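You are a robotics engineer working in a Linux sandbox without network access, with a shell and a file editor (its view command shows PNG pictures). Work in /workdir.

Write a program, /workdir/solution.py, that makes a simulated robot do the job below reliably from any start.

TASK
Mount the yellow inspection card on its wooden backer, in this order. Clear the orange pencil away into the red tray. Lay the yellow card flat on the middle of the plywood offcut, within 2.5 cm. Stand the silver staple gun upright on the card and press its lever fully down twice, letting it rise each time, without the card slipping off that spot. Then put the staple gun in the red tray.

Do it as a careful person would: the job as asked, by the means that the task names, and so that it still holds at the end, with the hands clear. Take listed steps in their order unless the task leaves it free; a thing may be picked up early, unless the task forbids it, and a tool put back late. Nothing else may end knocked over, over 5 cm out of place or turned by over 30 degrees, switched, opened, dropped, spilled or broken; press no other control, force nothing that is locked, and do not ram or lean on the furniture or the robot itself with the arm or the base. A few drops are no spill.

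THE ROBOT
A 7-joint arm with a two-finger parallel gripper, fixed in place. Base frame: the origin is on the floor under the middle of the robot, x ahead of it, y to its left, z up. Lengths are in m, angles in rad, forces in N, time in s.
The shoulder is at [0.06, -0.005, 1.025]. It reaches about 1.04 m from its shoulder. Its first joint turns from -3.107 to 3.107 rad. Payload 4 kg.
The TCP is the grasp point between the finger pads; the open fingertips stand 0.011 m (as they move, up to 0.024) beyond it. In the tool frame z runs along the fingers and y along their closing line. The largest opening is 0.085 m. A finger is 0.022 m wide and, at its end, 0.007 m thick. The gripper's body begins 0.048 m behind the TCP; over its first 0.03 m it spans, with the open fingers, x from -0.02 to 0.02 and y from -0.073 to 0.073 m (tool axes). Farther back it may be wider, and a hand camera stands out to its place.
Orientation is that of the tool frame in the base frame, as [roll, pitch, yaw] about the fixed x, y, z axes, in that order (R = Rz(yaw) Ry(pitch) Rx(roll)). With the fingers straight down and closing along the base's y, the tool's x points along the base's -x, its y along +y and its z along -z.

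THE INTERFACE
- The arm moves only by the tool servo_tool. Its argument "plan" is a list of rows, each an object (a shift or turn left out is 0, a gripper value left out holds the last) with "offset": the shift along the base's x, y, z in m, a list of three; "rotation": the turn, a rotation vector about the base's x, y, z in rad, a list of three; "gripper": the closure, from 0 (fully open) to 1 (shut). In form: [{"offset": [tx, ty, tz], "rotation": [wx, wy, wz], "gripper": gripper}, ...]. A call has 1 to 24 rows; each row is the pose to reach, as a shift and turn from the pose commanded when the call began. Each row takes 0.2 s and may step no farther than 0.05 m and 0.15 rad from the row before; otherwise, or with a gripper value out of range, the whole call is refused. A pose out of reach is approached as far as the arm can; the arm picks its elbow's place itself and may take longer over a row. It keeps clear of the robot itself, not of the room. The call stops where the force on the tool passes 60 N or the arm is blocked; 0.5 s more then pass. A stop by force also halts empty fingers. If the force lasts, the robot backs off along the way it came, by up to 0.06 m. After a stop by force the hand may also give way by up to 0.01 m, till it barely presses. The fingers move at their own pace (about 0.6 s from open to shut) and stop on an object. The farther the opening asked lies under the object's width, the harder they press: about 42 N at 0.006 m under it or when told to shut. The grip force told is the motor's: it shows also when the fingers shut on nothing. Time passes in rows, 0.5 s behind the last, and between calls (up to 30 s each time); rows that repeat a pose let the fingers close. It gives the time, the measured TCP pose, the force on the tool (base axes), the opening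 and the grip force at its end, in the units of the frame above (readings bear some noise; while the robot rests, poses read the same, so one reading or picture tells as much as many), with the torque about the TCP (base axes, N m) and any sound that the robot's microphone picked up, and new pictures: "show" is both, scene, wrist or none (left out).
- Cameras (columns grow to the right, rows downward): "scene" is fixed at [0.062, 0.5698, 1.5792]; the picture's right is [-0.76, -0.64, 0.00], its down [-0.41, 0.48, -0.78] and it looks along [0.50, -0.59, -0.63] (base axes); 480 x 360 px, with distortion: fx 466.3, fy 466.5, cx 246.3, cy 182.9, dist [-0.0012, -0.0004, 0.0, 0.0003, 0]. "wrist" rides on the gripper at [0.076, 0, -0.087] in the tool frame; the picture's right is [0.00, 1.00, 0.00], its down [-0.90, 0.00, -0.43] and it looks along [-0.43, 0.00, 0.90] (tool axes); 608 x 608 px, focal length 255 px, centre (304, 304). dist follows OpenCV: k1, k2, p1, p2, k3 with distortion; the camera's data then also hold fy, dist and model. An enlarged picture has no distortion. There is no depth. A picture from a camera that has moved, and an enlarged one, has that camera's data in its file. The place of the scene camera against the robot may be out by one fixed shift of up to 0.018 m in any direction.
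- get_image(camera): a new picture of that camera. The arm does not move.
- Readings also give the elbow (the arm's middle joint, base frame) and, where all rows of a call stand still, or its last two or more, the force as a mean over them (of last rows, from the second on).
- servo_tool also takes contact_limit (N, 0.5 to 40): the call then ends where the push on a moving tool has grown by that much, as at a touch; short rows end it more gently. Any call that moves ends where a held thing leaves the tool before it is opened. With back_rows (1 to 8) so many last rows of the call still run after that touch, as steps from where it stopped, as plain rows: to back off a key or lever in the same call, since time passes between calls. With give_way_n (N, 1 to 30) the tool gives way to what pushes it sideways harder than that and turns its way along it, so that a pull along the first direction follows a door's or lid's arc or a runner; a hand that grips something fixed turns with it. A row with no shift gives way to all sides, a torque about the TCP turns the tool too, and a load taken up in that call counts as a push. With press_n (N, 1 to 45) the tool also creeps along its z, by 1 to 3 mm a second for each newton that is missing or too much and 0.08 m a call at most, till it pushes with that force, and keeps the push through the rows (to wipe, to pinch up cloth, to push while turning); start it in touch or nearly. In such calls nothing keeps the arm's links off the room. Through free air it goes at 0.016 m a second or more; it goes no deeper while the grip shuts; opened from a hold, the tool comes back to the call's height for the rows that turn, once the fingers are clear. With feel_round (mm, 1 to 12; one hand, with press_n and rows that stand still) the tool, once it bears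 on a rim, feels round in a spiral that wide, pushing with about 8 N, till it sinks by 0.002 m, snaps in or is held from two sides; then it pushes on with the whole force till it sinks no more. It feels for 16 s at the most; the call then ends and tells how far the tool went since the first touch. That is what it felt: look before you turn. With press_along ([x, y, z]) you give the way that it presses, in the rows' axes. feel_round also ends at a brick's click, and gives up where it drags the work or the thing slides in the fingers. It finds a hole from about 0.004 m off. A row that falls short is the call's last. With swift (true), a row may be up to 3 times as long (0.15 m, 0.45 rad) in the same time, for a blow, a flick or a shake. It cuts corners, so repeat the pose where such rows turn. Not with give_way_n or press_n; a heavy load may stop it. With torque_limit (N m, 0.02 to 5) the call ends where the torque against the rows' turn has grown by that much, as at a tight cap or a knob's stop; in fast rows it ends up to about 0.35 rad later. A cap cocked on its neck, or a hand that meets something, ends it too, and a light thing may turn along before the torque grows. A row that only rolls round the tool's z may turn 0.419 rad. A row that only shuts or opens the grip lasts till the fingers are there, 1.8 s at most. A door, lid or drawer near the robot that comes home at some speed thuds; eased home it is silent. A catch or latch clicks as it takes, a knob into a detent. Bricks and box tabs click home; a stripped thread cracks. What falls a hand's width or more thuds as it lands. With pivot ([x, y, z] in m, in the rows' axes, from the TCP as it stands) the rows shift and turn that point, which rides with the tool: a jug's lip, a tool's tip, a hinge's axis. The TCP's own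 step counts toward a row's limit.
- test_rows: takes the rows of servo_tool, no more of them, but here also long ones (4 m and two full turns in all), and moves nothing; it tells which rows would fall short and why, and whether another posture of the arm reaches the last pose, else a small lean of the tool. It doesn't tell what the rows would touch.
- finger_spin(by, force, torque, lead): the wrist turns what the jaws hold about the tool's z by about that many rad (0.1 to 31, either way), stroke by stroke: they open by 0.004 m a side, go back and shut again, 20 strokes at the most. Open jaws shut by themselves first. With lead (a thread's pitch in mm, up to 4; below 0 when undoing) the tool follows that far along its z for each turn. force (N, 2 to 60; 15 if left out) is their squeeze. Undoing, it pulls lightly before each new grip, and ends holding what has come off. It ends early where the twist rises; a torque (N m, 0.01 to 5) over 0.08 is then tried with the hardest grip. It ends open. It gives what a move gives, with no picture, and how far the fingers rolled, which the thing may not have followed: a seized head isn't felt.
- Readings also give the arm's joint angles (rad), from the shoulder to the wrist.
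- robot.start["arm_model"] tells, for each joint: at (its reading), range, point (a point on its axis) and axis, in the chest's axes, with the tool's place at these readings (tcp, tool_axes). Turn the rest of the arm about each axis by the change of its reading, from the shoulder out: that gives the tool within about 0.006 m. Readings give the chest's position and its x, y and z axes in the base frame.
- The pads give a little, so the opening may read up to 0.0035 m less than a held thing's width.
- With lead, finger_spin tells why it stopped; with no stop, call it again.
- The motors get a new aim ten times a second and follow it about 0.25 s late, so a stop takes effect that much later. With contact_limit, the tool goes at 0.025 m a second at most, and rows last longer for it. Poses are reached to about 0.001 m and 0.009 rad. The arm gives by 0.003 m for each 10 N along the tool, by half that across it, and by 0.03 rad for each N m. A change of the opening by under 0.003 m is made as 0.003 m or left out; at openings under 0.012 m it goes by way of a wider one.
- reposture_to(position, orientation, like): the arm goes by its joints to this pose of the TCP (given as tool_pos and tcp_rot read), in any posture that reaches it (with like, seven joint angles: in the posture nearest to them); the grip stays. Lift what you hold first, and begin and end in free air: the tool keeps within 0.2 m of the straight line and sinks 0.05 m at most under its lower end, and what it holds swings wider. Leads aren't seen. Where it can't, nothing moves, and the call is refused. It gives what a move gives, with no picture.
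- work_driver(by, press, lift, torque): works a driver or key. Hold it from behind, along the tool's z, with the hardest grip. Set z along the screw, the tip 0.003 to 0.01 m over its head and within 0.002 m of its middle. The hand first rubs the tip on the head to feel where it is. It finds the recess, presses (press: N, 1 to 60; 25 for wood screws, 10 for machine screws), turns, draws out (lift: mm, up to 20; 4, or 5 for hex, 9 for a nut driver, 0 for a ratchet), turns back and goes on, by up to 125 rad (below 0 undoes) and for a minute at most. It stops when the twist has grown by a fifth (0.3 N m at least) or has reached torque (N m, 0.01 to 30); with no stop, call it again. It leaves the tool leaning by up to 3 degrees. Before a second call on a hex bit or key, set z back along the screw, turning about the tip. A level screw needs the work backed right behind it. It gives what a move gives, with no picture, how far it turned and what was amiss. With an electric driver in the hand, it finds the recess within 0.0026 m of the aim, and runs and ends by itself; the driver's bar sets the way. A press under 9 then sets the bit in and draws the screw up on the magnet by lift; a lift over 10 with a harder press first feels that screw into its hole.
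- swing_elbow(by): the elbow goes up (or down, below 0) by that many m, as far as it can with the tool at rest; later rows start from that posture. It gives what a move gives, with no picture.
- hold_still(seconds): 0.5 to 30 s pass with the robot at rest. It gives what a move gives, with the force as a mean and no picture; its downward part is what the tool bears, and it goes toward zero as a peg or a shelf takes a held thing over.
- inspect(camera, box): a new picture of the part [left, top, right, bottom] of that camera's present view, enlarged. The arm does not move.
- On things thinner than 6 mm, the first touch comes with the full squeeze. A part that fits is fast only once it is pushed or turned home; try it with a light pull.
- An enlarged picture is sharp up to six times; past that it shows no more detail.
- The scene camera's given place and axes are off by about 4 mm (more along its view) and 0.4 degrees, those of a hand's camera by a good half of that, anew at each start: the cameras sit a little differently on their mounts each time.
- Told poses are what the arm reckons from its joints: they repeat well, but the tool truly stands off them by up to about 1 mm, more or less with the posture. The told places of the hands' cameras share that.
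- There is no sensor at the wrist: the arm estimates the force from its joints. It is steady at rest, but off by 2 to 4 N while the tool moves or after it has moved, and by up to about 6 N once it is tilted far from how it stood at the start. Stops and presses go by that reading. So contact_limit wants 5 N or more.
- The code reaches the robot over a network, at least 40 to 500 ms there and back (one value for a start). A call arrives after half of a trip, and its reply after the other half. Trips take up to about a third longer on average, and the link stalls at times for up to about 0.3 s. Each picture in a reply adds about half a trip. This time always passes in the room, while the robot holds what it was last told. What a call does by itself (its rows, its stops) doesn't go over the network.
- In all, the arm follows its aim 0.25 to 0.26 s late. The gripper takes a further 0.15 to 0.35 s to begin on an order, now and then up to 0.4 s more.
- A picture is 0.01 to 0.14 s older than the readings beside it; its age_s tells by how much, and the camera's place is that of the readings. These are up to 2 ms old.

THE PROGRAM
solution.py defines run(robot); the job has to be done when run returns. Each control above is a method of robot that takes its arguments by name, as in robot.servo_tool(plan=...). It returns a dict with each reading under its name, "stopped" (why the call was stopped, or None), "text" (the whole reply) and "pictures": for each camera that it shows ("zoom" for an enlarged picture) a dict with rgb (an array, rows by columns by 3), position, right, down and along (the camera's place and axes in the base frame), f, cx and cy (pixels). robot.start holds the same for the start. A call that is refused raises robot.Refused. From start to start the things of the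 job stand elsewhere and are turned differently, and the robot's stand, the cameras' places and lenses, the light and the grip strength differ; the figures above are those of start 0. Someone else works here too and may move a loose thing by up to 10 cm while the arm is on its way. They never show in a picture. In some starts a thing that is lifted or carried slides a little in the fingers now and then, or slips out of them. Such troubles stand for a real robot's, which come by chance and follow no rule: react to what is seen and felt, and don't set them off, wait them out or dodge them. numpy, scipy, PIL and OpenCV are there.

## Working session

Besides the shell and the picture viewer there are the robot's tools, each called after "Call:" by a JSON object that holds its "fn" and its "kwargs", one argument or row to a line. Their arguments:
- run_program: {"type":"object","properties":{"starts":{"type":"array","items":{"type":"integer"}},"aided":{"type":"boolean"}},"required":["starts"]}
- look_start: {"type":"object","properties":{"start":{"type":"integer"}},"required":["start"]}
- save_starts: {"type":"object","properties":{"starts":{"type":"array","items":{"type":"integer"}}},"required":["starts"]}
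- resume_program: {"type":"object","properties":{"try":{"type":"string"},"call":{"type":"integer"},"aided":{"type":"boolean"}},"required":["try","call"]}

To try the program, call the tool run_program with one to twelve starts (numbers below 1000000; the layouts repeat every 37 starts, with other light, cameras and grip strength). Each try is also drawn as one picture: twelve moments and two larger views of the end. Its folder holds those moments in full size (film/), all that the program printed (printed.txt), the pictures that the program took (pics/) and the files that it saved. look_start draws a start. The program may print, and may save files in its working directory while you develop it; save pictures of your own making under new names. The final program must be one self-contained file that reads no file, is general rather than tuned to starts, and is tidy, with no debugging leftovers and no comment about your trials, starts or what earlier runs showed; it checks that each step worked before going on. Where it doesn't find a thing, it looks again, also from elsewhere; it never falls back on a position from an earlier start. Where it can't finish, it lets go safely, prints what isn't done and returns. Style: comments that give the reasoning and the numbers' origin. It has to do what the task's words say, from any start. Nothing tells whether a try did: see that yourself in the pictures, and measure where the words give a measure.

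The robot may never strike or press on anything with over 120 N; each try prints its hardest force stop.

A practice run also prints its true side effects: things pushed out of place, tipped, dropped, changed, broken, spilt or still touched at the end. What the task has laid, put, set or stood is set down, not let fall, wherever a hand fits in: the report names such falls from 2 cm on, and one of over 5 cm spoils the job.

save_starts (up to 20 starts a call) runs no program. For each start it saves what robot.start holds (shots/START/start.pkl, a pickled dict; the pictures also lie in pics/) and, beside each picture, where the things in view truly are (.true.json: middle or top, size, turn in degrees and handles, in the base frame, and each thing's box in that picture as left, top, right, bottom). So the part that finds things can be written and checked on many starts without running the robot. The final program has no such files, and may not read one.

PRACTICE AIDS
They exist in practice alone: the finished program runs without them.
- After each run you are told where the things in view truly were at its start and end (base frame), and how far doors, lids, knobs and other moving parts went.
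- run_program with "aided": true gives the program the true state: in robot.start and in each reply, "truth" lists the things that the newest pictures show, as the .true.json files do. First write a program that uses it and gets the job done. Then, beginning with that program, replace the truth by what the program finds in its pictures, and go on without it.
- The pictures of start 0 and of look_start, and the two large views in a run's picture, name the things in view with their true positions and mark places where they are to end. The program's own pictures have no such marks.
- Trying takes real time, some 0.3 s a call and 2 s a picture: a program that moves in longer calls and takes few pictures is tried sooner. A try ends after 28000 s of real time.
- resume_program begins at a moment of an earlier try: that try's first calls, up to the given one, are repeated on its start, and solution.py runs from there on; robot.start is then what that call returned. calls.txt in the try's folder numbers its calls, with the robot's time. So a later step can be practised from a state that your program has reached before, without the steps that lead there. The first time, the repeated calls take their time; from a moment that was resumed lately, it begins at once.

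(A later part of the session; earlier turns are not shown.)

View /workdir/view/scene_0.png

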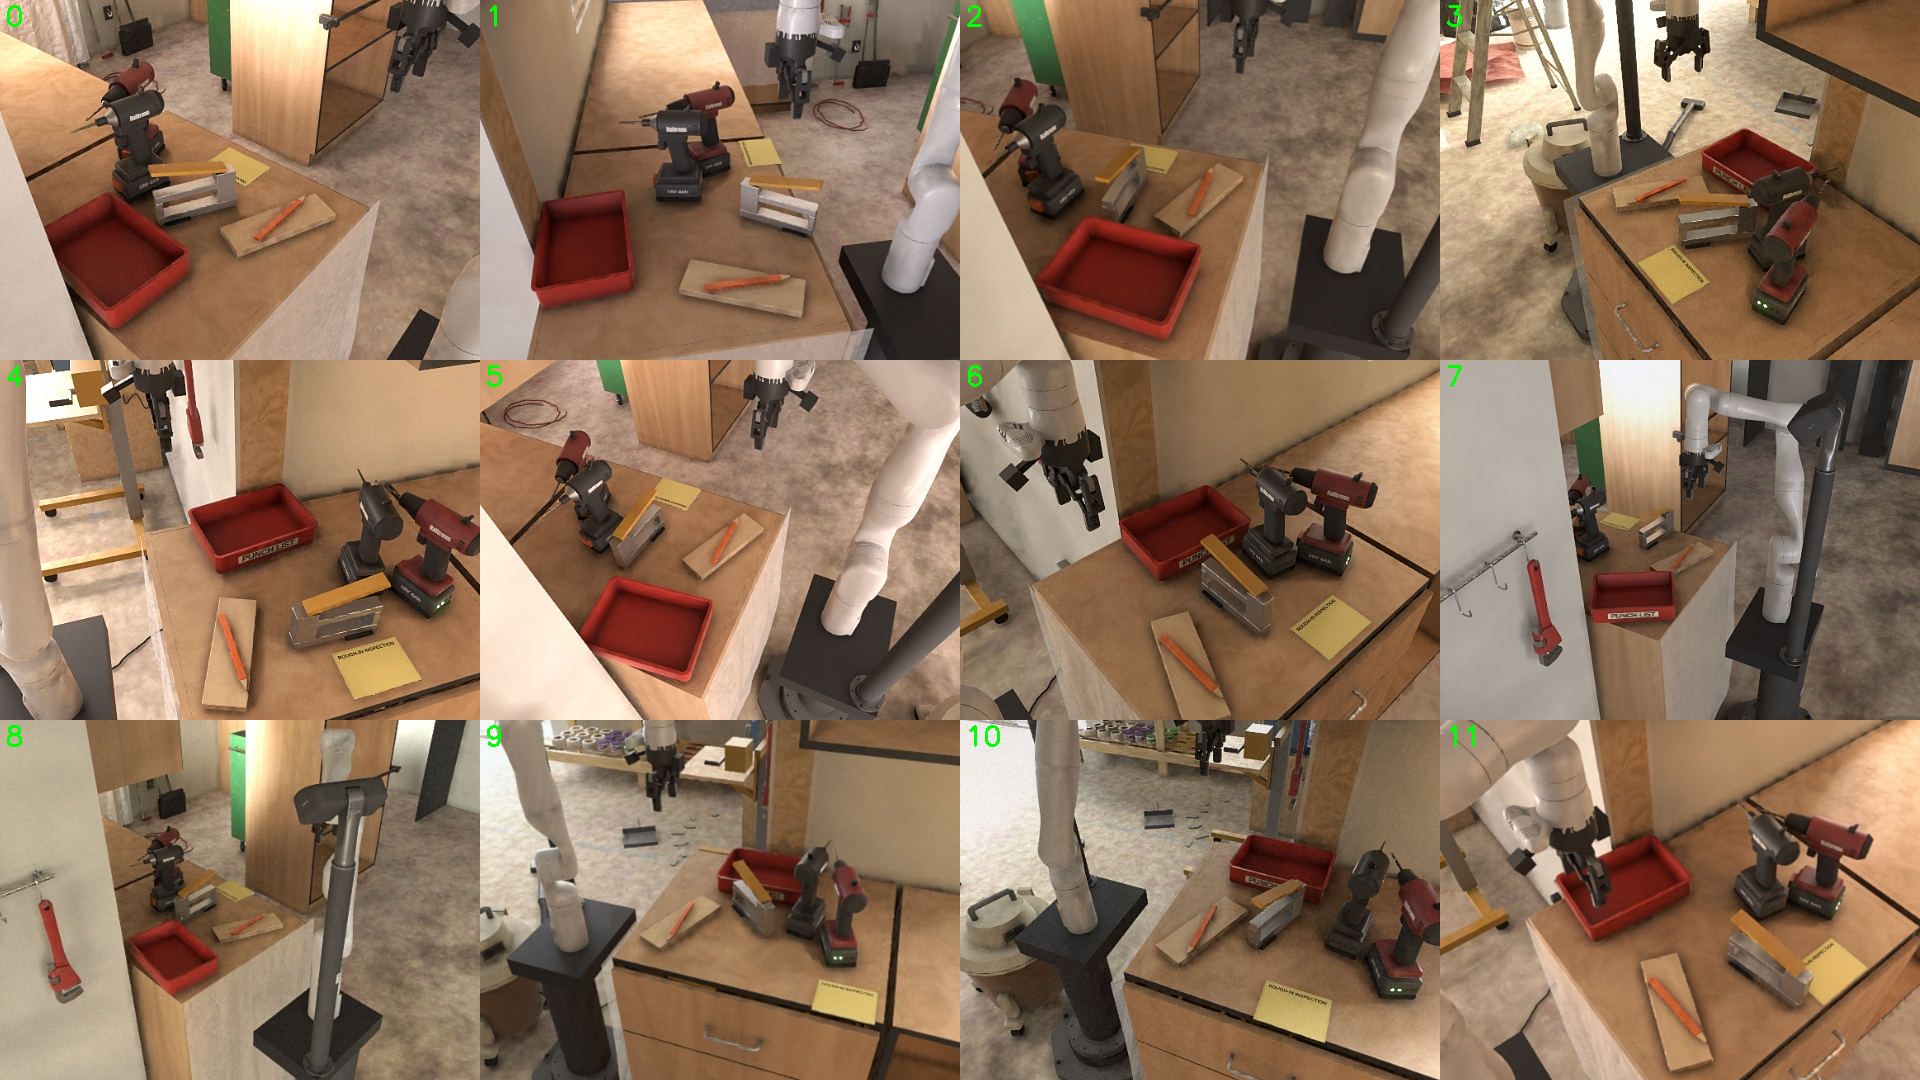

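View /workdir/view/scene_12.png

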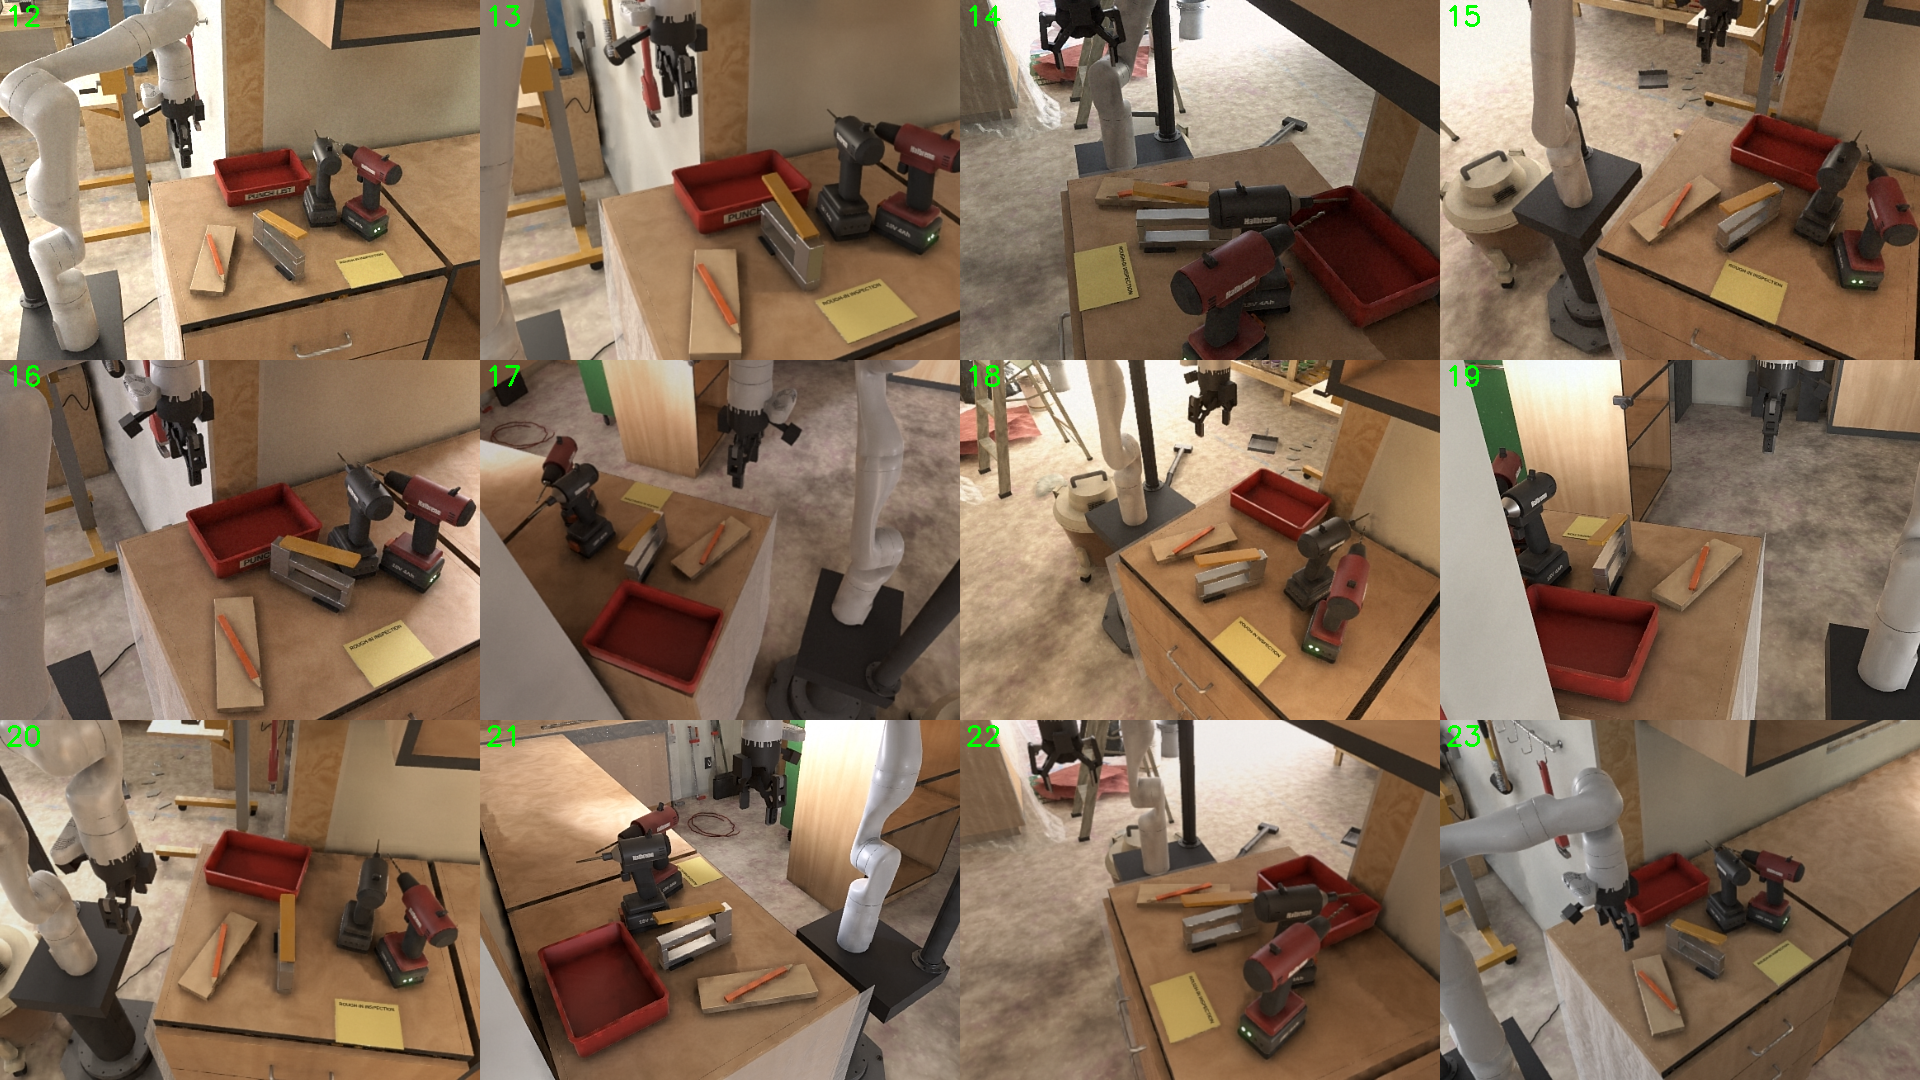

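View /workdir/view/scene_24.png

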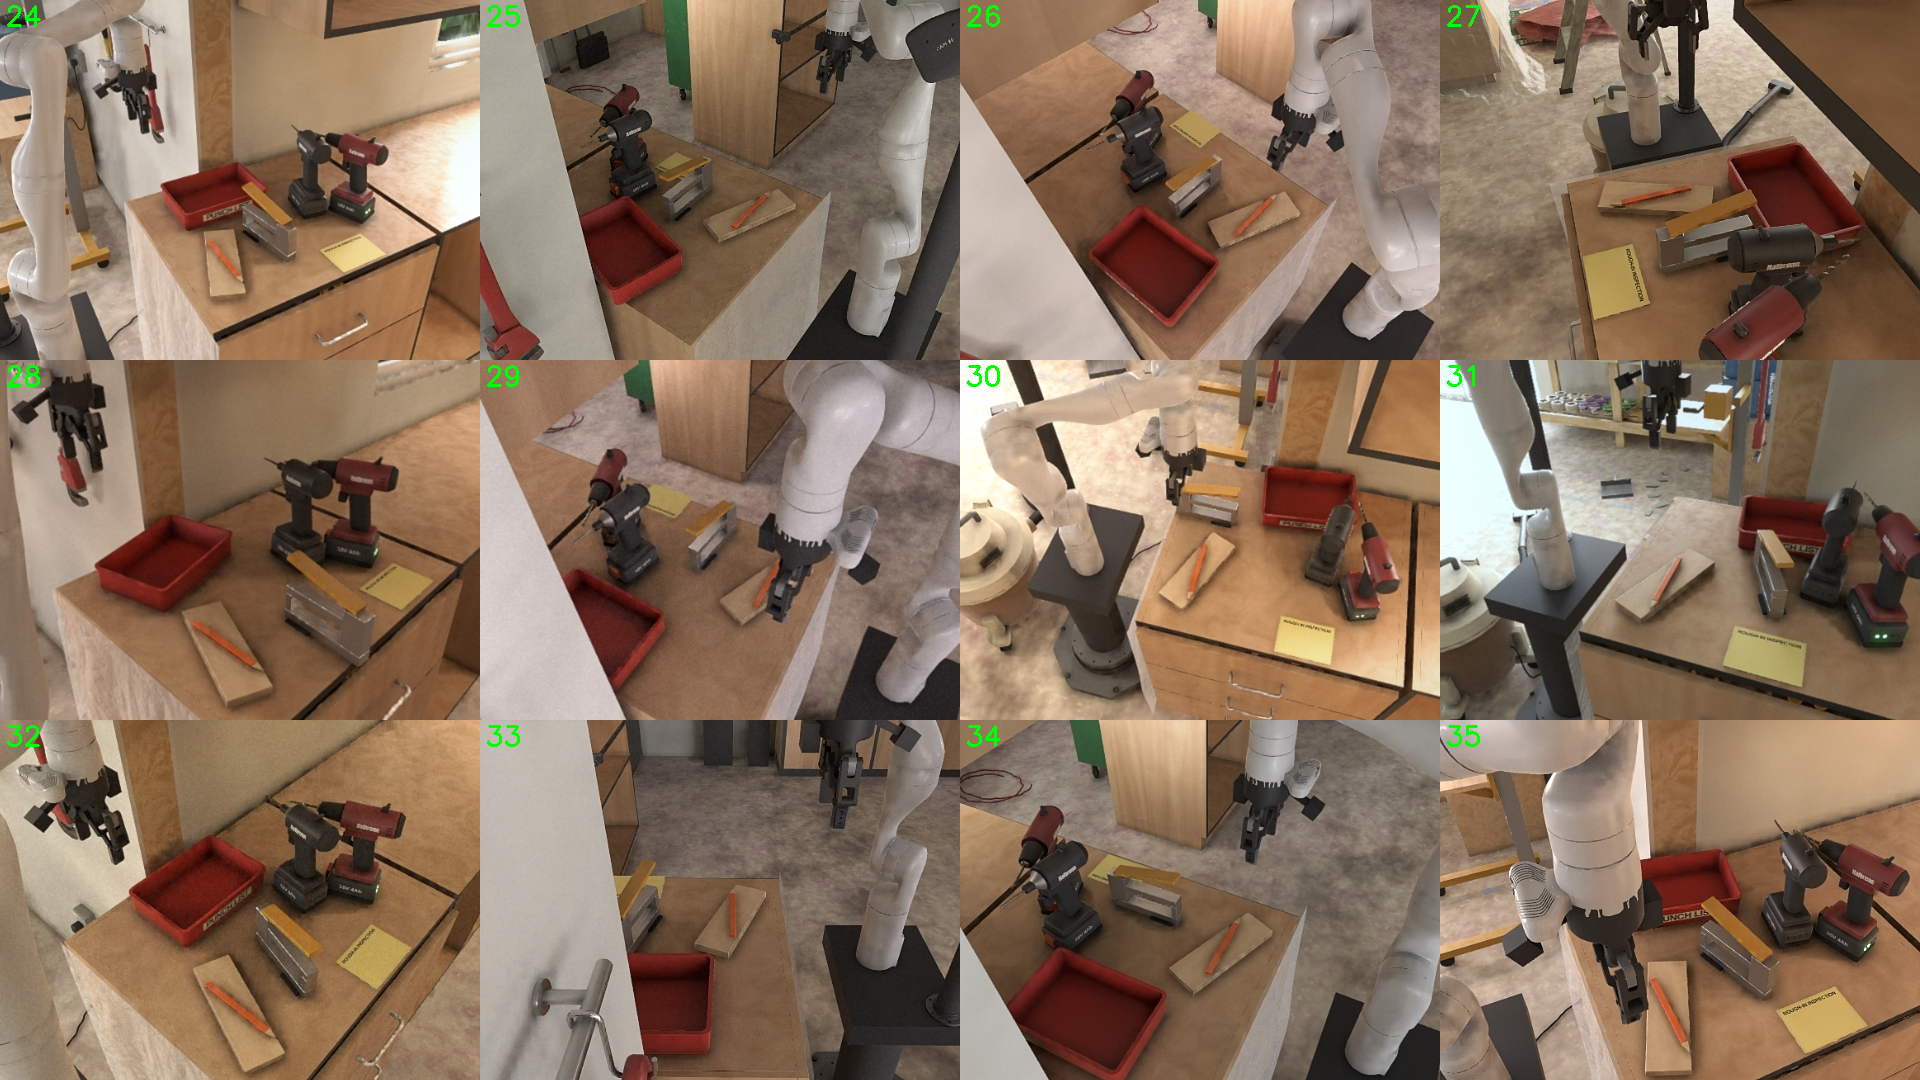

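```bash
cd /workdir; cat > dev/summ2.py <<'E'
import json,pickle,numpy as np
for s in range(37):
    d=pickle.load(open(f'shots/{s}/start.pkl','rb'))
    T={}
    for c in ['wrist','scene']:
        for t in json.load(open(f'shots/{s}/pics/000_{c}.true.json'))['things']: T[t['name']]=t
    def f(n):
        t=T.get(n)
        if t is None: return '-'
        c=t.get('centre',t.get('top'))
        return f"{c[0]:.3f},{c[1]:.3f},{t.get('yaw')}"
    print(s,'tcp',np.round(d['tool_pos'],2),'| pen',f('carpenter pencil'),'| ply',f('plywood offcut'),'| card',f('inspection placard'),'| gun',f('staple gun'),'| tray',f('punch list tray'),'| imp',f('impact driver'), {tuple(T[n]['size']) for n in T if n in('plywood offcut','inspection placard','staple gun','carpenter pencil')}=={(0.18,0.014,0.008),(0.14,0.1,0.003),(0.243,0.08,0.018),(0.18,0.05,0.1)}, T['inspection placard']['foot_top_z'] if 'inspection placard' in T else None)
E
python3 dev/summ2.py
```

```text
0 tcp [ 0.33 -0.19  1.21] | pen 0.470,-0.031,-90.0 | ply 0.470,-0.019,-112.0 | card 0.681,-0.124,0.0 | gun 0.641,0.060,-118.0 | tray 0.656,0.279,-3.0 | imp - True [0.88, 0.883]
1 tcp [ 0.36 -0.12  1.18] | pen 0.469,0.080,180.0 | ply 0.481,0.080,158.0 | card 0.336,-0.408,-90.0 | gun 0.363,-0.104,-33.0 | tray 0.797,-0.071,96.0 | imp 0.570,-0.248,-10.0 True [0.88, 0.883]
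2 tcp [ 0.36 -0.11  1.18] | pen 0.420,0.019,-90.0 | ply 0.420,0.031,-112.0 | card 0.605,-0.083,0.0 | gun 0.590,0.080,-90.0 | tray 0.497,0.301,-3.0 | imp - True [0.88, 0.883]
3 tcp [0.37 0.09 1.18] | pen 0.420,-0.031,-90.0 | ply 0.420,-0.019,-112.0 | card 0.659,-0.142,0.0 | gun 0.628,0.005,66.0 | tray 0.504,0.240,7.0 | imp 0.748,0.070,80.0 True [0.88, 0.883]
4 tcp [0.38 0.26 1.18] | pen 0.420,-0.081,-90.0 | ply 0.420,-0.069,-112.0 | card 0.674,-0.182,0.0 | gun 0.627,-0.088,179.0 | tray 0.559,0.240,8.0 | imp - True [0.88, 0.883]
5 tcp [ 0.36 -0.12  1.21] | pen 0.420,-0.031,-90.0 | ply 0.420,-0.019,-112.0 | card 0.651,-0.150,0.0 | gun 0.640,0.065,83.0 | tray 0.479,0.289,7.0 | imp - True [0.88, 0.883]
6 tcp [0.36 0.12 1.18] | pen 0.420,-0.081,-90.0 | ply 0.420,-0.069,-112.0 | card 0.705,-0.185,0.0 | gun 0.590,-0.020,-90.0 | tray 0.653,0.217,-6.0 | imp 0.748,0.020,80.0 True [0.88, 0.883]
7 tcp [0.38 0.02 1.18] | pen 0.420,0.019,-90.0 | ply 0.420,0.031,-112.0 | card 0.787,-0.112,0.0 | gun 0.581,-0.064,-102.0 | tray 0.455,0.315,-149.0 | imp 0.748,0.120,80.0 True [0.88, 0.883]
8 tcp [ 0.28 -0.25  1.21] | pen 0.420,-0.031,-90.0 | ply 0.420,-0.019,-112.0 | card 0.643,-0.164,0.0 | gun 0.633,0.037,92.0 | tray 0.466,0.281,-7.0 | imp - True [0.88, 0.883]
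9 tcp [0.36 0.1  1.22] | pen 0.420,0.019,-90.0 | ply 0.420,0.031,-112.0 | card 0.891,-0.112,0.0 | gun 0.599,0.117,-44.0 | tray 0.590,0.300,0.0 | imp 0.748,0.120,80.0 True [0.88, 0.883]
10 tcp [0.38 0.26 1.18] | pen 0.470,-0.031,-90.0 | ply 0.470,-0.019,-112.0 | card 0.722,-0.156,0.0 | gun 0.630,0.056,67.0 | tray 0.594,0.274,-2.0 | imp - True [0.88, 0.883]
11 tcp [0.36 0.12 1.18] | pen 0.420,-0.031,-90.0 | ply 0.420,-0.019,-112.0 | card 0.729,-0.147,0.0 | gun 0.612,-0.079,-81.0 | tray 0.517,0.296,175.0 | imp 0.748,0.070,80.0 True [0.88, 0.883]
12 tcp [0.37 0.08 1.18] | pen 0.420,0.019,-90.0 | ply 0.420,0.031,-112.0 | card 0.785,-0.104,0.0 | gun 0.576,-0.007,108.0 | tray 0.634,0.326,1.0 | imp 0.748,0.120,80.0 True [0.88, 0.883]
13 tcp [0.43 0.17 1.18] | pen 0.420,-0.031,-90.0 | ply 0.420,-0.019,-112.0 | card 0.649,-0.136,0.0 | gun 0.590,0.030,-90.0 | tray 0.590,0.250,0.0 | imp 0.748,0.070,80.0 True [0.88, 0.883]
14 tcp [ 0.37 -0.06  1.18] | pen 0.420,0.019,-90.0 | ply 0.420,0.031,-112.0 | card 0.619,-0.102,0.0 | gun 0.585,0.060,74.0 | tray 0.721,0.343,-174.0 | imp 0.748,0.120,80.0 True [0.88, 0.883]
15 tcp [0.41 0.21 1.2 ] | pen 0.420,-0.031,-90.0 | ply 0.420,-0.019,-112.0 | card 0.658,-0.152,0.0 | gun 0.603,-0.002,63.0 | tray 0.612,0.284,175.0 | imp 0.748,0.070,80.0 True [0.88, 0.883]
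16 tcp [0.42 0.18 1.18] | pen 0.420,-0.031,-90.0 | ply 0.420,-0.019,-112.0 | card 0.678,-0.147,0.0 | gun 0.625,0.055,119.0 | tray 0.590,0.250,0.0 | imp 0.748,0.070,80.0 True [0.88, 0.883]
17 tcp [0.37 0.08 1.22] | pen 0.470,0.019,-90.0 | ply 0.470,0.031,-112.0 | card 0.754,-0.098,0.0 | gun 0.620,0.126,-88.0 | tray 0.481,0.336,1.0 | imp - True [0.88, 0.883]
18 tcp [0.36 0.11 1.18] | pen 0.420,-0.031,-90.0 | ply 0.420,-0.019,-112.0 | card 0.749,-0.149,0.0 | gun 0.600,-0.055,67.0 | tray 0.487,0.282,-175.0 | imp 0.748,0.070,80.0 True [0.88, 0.883]
19 tcp [ 0.35 -0.14  1.18] | pen 0.470,-0.081,-90.0 | ply 0.470,-0.069,-112.0 | card 0.770,-0.187,0.0 | gun 0.657,-0.036,-87.0 | tray 0.640,0.200,0.0 | imp - True [0.88, 0.883]
20 tcp [ 0.35 -0.13  1.18] | pen 0.470,-0.031,-90.0 | ply 0.470,-0.019,-112.0 | card 0.817,-0.155,0.0 | gun 0.626,-0.017,-86.0 | tray 0.535,0.268,168.0 | imp - True [0.88, 0.883]
21 tcp [ 0.36 -0.11  1.18] | pen 0.469,0.080,180.0 | ply 0.481,0.080,158.0 | card 0.361,-0.384,-90.0 | gun 0.530,-0.090,180.0 | tray 0.750,-0.090,-90.0 | imp 0.570,-0.248,-10.0 True [0.88, 0.883]
22 tcp [ 0.3  -0.23  1.18] | pen 0.420,-0.031,-90.0 | ply 0.420,-0.019,-112.0 | card 0.736,-0.136,0.0 | gun 0.592,0.011,88.0 | tray 0.581,0.273,-174.0 | imp - True [0.88, 0.883]
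23 tcp [ 0.36 -0.09  1.2 ] | pen 0.470,-0.081,-90.0 | ply 0.470,-0.069,-112.0 | card 0.810,-0.196,0.0 | gun 0.621,-0.038,103.0 | tray 0.709,0.241,179.0 | imp - True [0.88, 0.883]
24 tcp [0.38 0.26 1.18] | pen 0.470,-0.031,-90.0 | ply 0.470,-0.019,-112.0 | card 0.781,-0.145,0.0 | gun 0.613,-0.002,-81.0 | tray 0.574,0.237,0.0 | imp - True [0.88, 0.883]
25 tcp [ 0.35 -0.28  1.18] | pen 0.420,-0.031,-90.0 | ply 0.420,-0.019,-112.0 | card 0.707,-0.083,0.0 | gun 0.590,0.030,-90.0 | tray 0.592,0.280,-15.0 | imp - True [0.88, 0.883]
26 tcp [0.38 0.01 1.18] | pen 0.420,0.019,-90.0 | ply 0.420,0.031,-112.0 | card 0.775,-0.107,0.0 | gun 0.590,0.080,-90.0 | tray 0.513,0.306,-175.0 | imp 0.748,0.120,80.0 True [0.88, 0.883]
27 tcp [ 0.38 -0.    1.18] | pen 0.470,-0.081,-90.0 | ply 0.470,-0.069,-112.0 | card 0.639,-0.196,0.0 | gun 0.640,-0.020,-90.0 | tray 0.576,0.193,180.0 | imp 0.798,0.020,80.0 True [0.88, 0.883]
28 tcp [0.37 0.28 1.18] | pen 0.420,-0.031,-90.0 | ply 0.420,-0.019,-112.0 | card 0.818,-0.138,0.0 | gun 0.579,-0.124,-94.0 | tray 0.513,0.258,-165.0 | imp - True [0.88, 0.883]
29 tcp [0.3  0.23 1.25] | pen 0.420,-0.031,-90.0 | ply 0.420,-0.019,-112.0 | card 0.820,-0.162,0.0 | gun 0.603,-0.073,-95.0 | tray 0.712,0.278,-3.0 | imp - True [0.88, 0.883]
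30 tcp [0.38 0.02 1.18] | pen 0.420,-0.031,-90.0 | ply 0.420,-0.019,-112.0 | card 0.733,-0.142,0.0 | gun 0.394,0.170,179.0 | tray 0.674,0.279,7.0 | imp 0.748,0.070,80.0 True [0.88, 0.883]
31 tcp [0.37 0.05 1.18] | pen 0.420,-0.081,-90.0 | ply 0.420,-0.069,-112.0 | card 0.660,-0.190,0.0 | gun 0.632,-0.008,111.0 | tray 0.657,0.218,6.0 | imp 0.748,0.020,80.0 True [0.88, 0.883]
32 tcp [0.38 0.24 1.18] | pen 0.420,-0.031,-90.0 | ply 0.420,-0.019,-112.0 | card 0.713,-0.145,0.0 | gun 0.571,-0.016,72.0 | tray 0.590,0.250,0.0 | imp 0.748,0.070,80.0 True [0.88, 0.883]
33 tcp [0.28 0.25 1.26] | pen 0.420,0.019,-90.0 | ply 0.420,0.031,-112.0 | card 0.667,-0.106,0.0 | gun 0.629,0.087,73.0 | tray 0.590,0.300,0.0 | imp - True [0.88, 0.883]
34 tcp [ 0.37 -0.06  1.18] | pen 0.420,-0.031,-90.0 | ply 0.420,-0.019,-112.0 | card 0.773,-0.143,0.0 | gun 0.641,-0.060,1.0 | tray 0.590,0.250,0.0 | imp 0.748,0.070,80.0 True [0.88, 0.883]
35 tcp [ 0.3  -0.22  1.24] | pen 0.420,-0.081,-90.0 | ply 0.420,-0.069,-112.0 | card 0.684,-0.196,0.0 | gun 0.590,-0.027,-71.0 | tray 0.570,0.226,-12.0 | imp - True [0.88, 0.883]
36 tcp [0.38 0.01 1.18] | pen 0.420,-0.081,-90.0 | ply 0.420,-0.069,-112.0 | card 0.635,-0.194,0.0 | gun 0.617,-0.039,-120.0 | tray 0.791,0.217,175.0 | imp 0.748,0.020,80.0 True [0.88, 0.883]
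```

```bash
cd /workdir; cat > dev/base.py <<'E'
import numpy as np, cv2, pickle, time
from scipy.spatial.transform import Rotation as Rot

def unit(v):
    v=np.asarray(v,float); return v/np.linalg.norm(v)
def frame(z,y):
    z=unit(z); y=np.asarray(y,float); y=unit(y-z*(y@z)); return np.column_stack([np.cross(y,z),y,z])
def down(yaw,tilt=0.0):
    return Rot.from_euler('z',yaw).as_matrix()@Rot.from_euler('y',tilt).as_matrix()@np.diag([-1.,1,-1])
class Arm:
    def __init__(s,robot):
        s.r=robot; s.n=0; s.take(robot.start); s.p=s.pos.copy(); s.R=s.rot.copy()
    def take(s,r):
        s.last=r; s.pos=np.array(r['tool_pos']); s.rot=Rot.from_euler('xyz',r['tcp_rot']).as_matrix(); return r
    def rows(s,p,R,step=0.04,turn=0.13,g=None):
        d=np.array(p)-s.p; w=Rot.from_matrix(R@s.R.T).as_rotvec()
        n=int(max(1,np.ceil(np.linalg.norm(d)/step),np.ceil(np.linalg.norm(w)/turn)))
        return d,w,n
    def go(s,p=None,R=None,g=None,step=0.04,turn=0.13,hold=0,**kw):
        p=s.p if p is None else np.array(p,float); R=s.R if R is None else R
        while True:
            d,w,n=s.rows(p,R,step,turn); m=min(n,24-hold)
            plan=[dict(offset=(d*(i+1)/n).tolist(),rotation=(w*(i+1)/n).tolist()) for i in range(m)]
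            if g is not None:
                for q in plan: q['gripper']=g
            if m==n: plan+= [dict(plan[-1]) for _ in range(hold)]
            r=s.take(s.r.servo_tool(plan=plan,**kw))
            if r['stopped']:
                print('STOP',r['stopped']); s.p=s.pos.copy(); s.R=s.rot.copy(); return r
            s.p=s.p+d*m/n; s.R=Rot.from_rotvec(w*m/n).as_matrix()@s.R
            if m==n: return r
    def snap(s,name,cam='wrist',box=None):
        r=s.r.get_image(camera=cam) if box is None else s.r.inspect(camera=cam,box=box)
        pic=r['pictures'][cam if box is None else 'zoom']
        pickle.dump(dict(pic=pic,truth=r.get('truth'),pos=s.pos,rot=s.rot),open(name+'.pkl','wb'))
        return r
    def say(s,tag=''):
        r=s.last; print(tag,'t',r['clock'],'pos',r['tool_pos'],'cmd',np.round(s.p,4),'F',r['wrist_force'],'T',r['ft_torque'],'w',r['gripper_width'],'ff',r['finger_force'],'q',r['joint angles'])
E
cat dev/base.py > solution.py; cat >> solution.py <<'E'
def run(robot):
    a=Arm(robot)
    print(robot.start.keys())
    a.go([0.42,-0.05,1.30],down(0)); a.say(); print(a.last['text'])
    r=a.snap('v0'); print(r['text'], r.keys())
    a.go([0.50,-0.05,1.25],down(0,0.2)); a.say(); a.snap('v1')
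    r=a.snap('v1z',box=[150,100,450,400]); print(r['text'],{k:(v if k!='rgb' else v.shape) for k,v in r['pictures']['zoom'].items()})
    a.go([0.50,0.1,1.10],down(0,-0.2)); a.say(); a.snap('v2')
    a.snap('v2z',box=[150,150,450,450])
    a.go([0.55,0.1,1.22],down(0,0)); a.say()
    a.go([0.63,-0.10,1.20],down(np.pi/2,0)); a.say(); a.snap('v3')
    a.go([0.63,-0.15,1.02],down(np.pi/2,0)); a.say(); a.snap('v4')
    a.snap('s4',cam='scene',box=[130,130,260,240])
    a.snap('s5',cam='scene')
E
```

```text
(no output)
```

Call:
{"fn": "run_program", "kwargs": {
  "starts": [0],
  "aided": true
}}

```text
start 0: the program ran to its end; ended at 14 s after 15 calls; force stops 0; side effects: none; picture: runs/003_start0/film.png
truly, at the start (base frame, m): carpenter pencil middle [0.47, -0.031, 0.902], turned -90.0 degrees; punch list tray top [0.656, 0.279, 0.884], turned -3.0 degrees; inspection placard middle [0.681, -0.124, 0.881], turned 0.0 degrees; plywood offcut middle [0.47, -0.019, 0.889], turned -112.0 degrees; staple gun middle [0.641, 0.06, 0.93], turned -118.0 degrees; staple gun lever middle [0.646, 0.069, 1.003], turned to -0.0 degrees (shut 0.0, open 17.0)
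truly, at the end (base frame, m): carpenter pencil middle [0.47, -0.031, 0.902], turned -90.0 degrees; punch list tray top [0.656, 0.279, 0.884], turned -3.0 degrees; inspection placard middle [0.681, -0.124, 0.881], turned 0.0 degrees; plywood offcut middle [0.47, -0.019, 0.889], turned -112.0 degrees; staple gun middle [0.641, 0.06, 0.93], turned -118.0 degrees; staple gun lever middle [0.646, 0.069, 1.003], turned to -0.0 degrees (shut 0.0, open 17.0); impact driver direction switch middle [0.794, 0.049, 1.126], turned to 0.0 degrees (shut 0.0, open 50.0); impact driver middle [0.798, 0.07, 1.028], turned 80.0 degrees; impact driver trigger middle [0.806, 0.116, 1.029], slid to -0.0 (shut 0.0, open 0.008); battery pack middle [0.8, 0.083, 0.909], turned 80.0 degrees; impact driver chuck middle [0.809, 0.134, 1.088], turned to -0.0 degrees (shut 0.0, open 360.0); cordless drill middle [0.902, -0.012, 1.028], turned 110.0 degrees; end cabinet top drawer middle [0.69, -0.025, 0.714], slid to 0.0 (shut 0.0, open 0.4); cordless drill chuck middle [0.872, 0.071, 1.088], turned to 0.0 degrees (shut 0.0, open 360.0); cordless drill direction switch middle [0.91, -0.033, 1.126], turned to -0.0 degrees (shut 0.0, open 50.0); battery pack release button middle [0.81, 0.142, 0.921], turned to -0.0 degrees (shut 0.0, open 14.0)
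truly, parts that move: staple gun lever turns from 0 (shut) to 17 (open) degrees: -0 at the start, -0 to -0 on the way, -0 at the end; impact driver direction switch turns from 0 (shut) to 50 (open) degrees: 0 at the start, 0 to 0 on the way, 0 at the end; impact driver chuck turns from 0 (shut) to 360 (open) degrees: -0 at the start, -0 to -0 on the way, -0 at the end; impact driver trigger slides from 0 (shut) to 8 (open) mm: -0 at the start, -0 to -0 on the way, -0 at the end; cordless drill chuck turns from 0 (shut) to 360 (open) degrees: 0 at the start, 0 to 0 on the way, 0 at the end; cordless drill direction switch turns from 0 (shut) to 50 (open) degrees: -0 at the start, -0 to -0 on the way, -0 at the end; cordless drill trigger slides from 0 (shut) to 8 (open) mm: -0 at the start, -0 to -0 on the way, -0 at the end; end cabinet top drawer slides from 0 (shut) to 400 (open) mm: 0 at the start, 0 to 0 on the way, 0 at the end
dict_keys(['stopped', 'text', 'clock', 'tool_pos', 'tcp_rot', 'wrist_force', 'ft_torque', 'gripper_width', 'finger_force', 'joint angles', 'elbow', 'chest position', 'chest axes', 'truth', 'pictures', 'arm_model'])
 t 3.1 pos [0.3972, -0.0837, 1.2771] cmd [ 0.42 -0.05  1.3 ] F [1.7, -1.3, 0.3] T [0.2, 0.09, -0.06] w 0.0851 ff 0.0 q [-0.26, 0.168, -0.016, 0.918, 0.002, 2.058, -2.897]
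clock: 3.1
tool_pos: [0.3972, -0.0837, 1.2771]
tcp_rot: [3.14, -0.002, 3.14]
wrist_force: [1.7, -1.3, 0.3]
ft_torque: [0.2, 0.09, -0.06]
gripper_width: 0.0851
finger_force: 0.0
joint angles: [-0.26, 0.168, -0.016, 0.918, 0.002, 2.058, -2.897]
elbow: [0.126, -0.023, 1.4402]
out of reach, approached as far as the arm can: row 4 (row 4: joint 6 at its end (1 is at the shoulder); short by 0.009 m and 0.0 rad)
joints allow a turn about the tool's z of: [0.175, -5.934]
chest position: [0.0, -0.0, 1.0248]
chest axes: [[1.0, 0.0, 0.0], [0.0, 1.0, 0.0], [0.0, 0.0, 1.0]]
taken dict_keys(['stopped', 'text', 'taken', 'truth', 'pictures'])
 t 4.0 pos [0.4067, -0.0835, 1.2693] cmd [ 0.5  -0.05  1.25] F [-0.4, -1.1, 0.0] T [0.3, -0.14, -0.01] w 0.0851 ff 0.1 q [-0.251, 0.192, -0.017, 0.915, 0.005, 2.049, -2.906]
2.03 times; it has an f, cx and cy of its own {'position': array([ 0.3328, -0.0825,  1.3571]), 'right': array([-2.0e-04,  1.0e+00,  1.9e-03]), 'down': array([ 9.090e-01, -6.000e-04,  4.169e-01]), 'along': array([ 0.4169,  0.0018, -0.909 ]), 'f': 517.0, 'cx': 312.1, 'cy': 413.4, 'age_s': 0.084, 'rgb': (608, 608, 3)}
 t 7.1 pos [0.407, 0.0393, 1.146] cmd [0.5 0.1 1.1] F [-0.7, -1.9, 0.2] T [0.07, -0.2, 0.05] w 0.0851 ff 0.0 q [-0.833, -0.192, -0.761, 1.696, -0.157, 1.272, -3.06]
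 t 9.5 pos [0.4567, 0.0392, 1.266] cmd [0.55 0.1  1.22] F [-0.3, -3.2, -0.1] T [0.55, -0.16, -0.11] w 0.0851 ff 0.1 q [-2.344, -0.396, -1.716, 0.906, -0.506, 2.018, -2.803]
 t 11.7 pos [0.4997, -0.0691, 1.2541] cmd [ 0.63 -0.1   1.2 ] F [-0.5, -0.9, 0.5] T [0.1, -0.16, 0.09] w 0.0851 ff 0.0 q [-3.058, -0.408, -2.361, 0.735, -0.447, 2.047, -1.857]
 t 13.5 pos [0.4992, -0.1191, 1.074] cmd [ 0.63 -0.15  1.02] F [0.4, -2.1, -0.4] T [0.42, 0.04, -0.04] w 0.0851 ff 0.0 q [-2.876, -0.461, -2.098, 1.379, -0.508, 1.524, -1.534]
```

```bash
cd /workdir; ls runs/003_start0 runs/003_start0/pics; cat runs/003_start0/calls.txt | cut -c1-200; cat > dev/show.py <<'E'
import sys,pickle,cv2,numpy as np
out=sys.argv[1]; cols=int(sys.argv[2]); ims=[]
for f in sys.argv[3:]:
    if f.endswith('.pkl'): im=pickle.load(open(f,'rb'))['pic']['rgb'][:,:,::-1].copy()
    else: im=cv2.imread(f)
    s=608/max(im.shape[:2]); im=cv2.resize(im,None,fx=s,fy=s,interpolation=cv2.INTER_AREA)
    c=np.zeros((608,608,3),np.uint8); c[:im.shape[0],:im.shape[1]]=im[:608,:608]
    cv2.putText(c,f.split('/')[-1],(5,20),0,0.6,(0,255,0),2); ims.append(c)
while len(ims)%cols: ims.append(ims[0]*0)
cv2.imwrite(out,np.vstack([np.hstack(ims[i:i+cols]) for i in range(0,len(ims),cols)]))
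E
R=runs/003_start0; python3 dev/show.py view/a.png 3 $R/v0.pkl $R/v1z.pkl $R/v2z.pkl $R/v3.pkl $R/v4.pkl $R/s4.pkl
```

```text
runs/003_start0:
calls.txt
film
film.png
pics
printed.txt
s4.pkl
s5.pkl
solution.py
v0.pkl
v1.pkl
v1z.pkl
v2.pkl
v2z.pkl
v3.pkl
v4.pkl

runs/003_start0/pics:
000_scene.json
000_scene.png
000_wrist.json
000_wrist.png
002_wrist.json
002_wrist.png
004_wrist.json
004_wrist.png
005_zoom.json
005_zoom.png
008_wrist.json
008_wrist.png
009_zoom.json
009_zoom.png
012_wrist.json
012_wrist.png
015_wrist.json
015_wrist.png
016_zoom.json
016_zoom.png
017_scene.json
017_scene.png
1 3.1 s servo_tool
2 3.2 s get_image
3 4.0 s servo_tool
4 4.0 s get_image
5 4.2 s inspect
6 7.1 s servo_tool
7 7.1 s get_image
8 7.2 s inspect
9 9.5 s servo_tool
10 11.7 s servo_tool
11 11.8 s get_image
12 13.5 s servo_tool
13 13.6 s get_image
14 13.7 s inspect
15 13.8 s get_image
```

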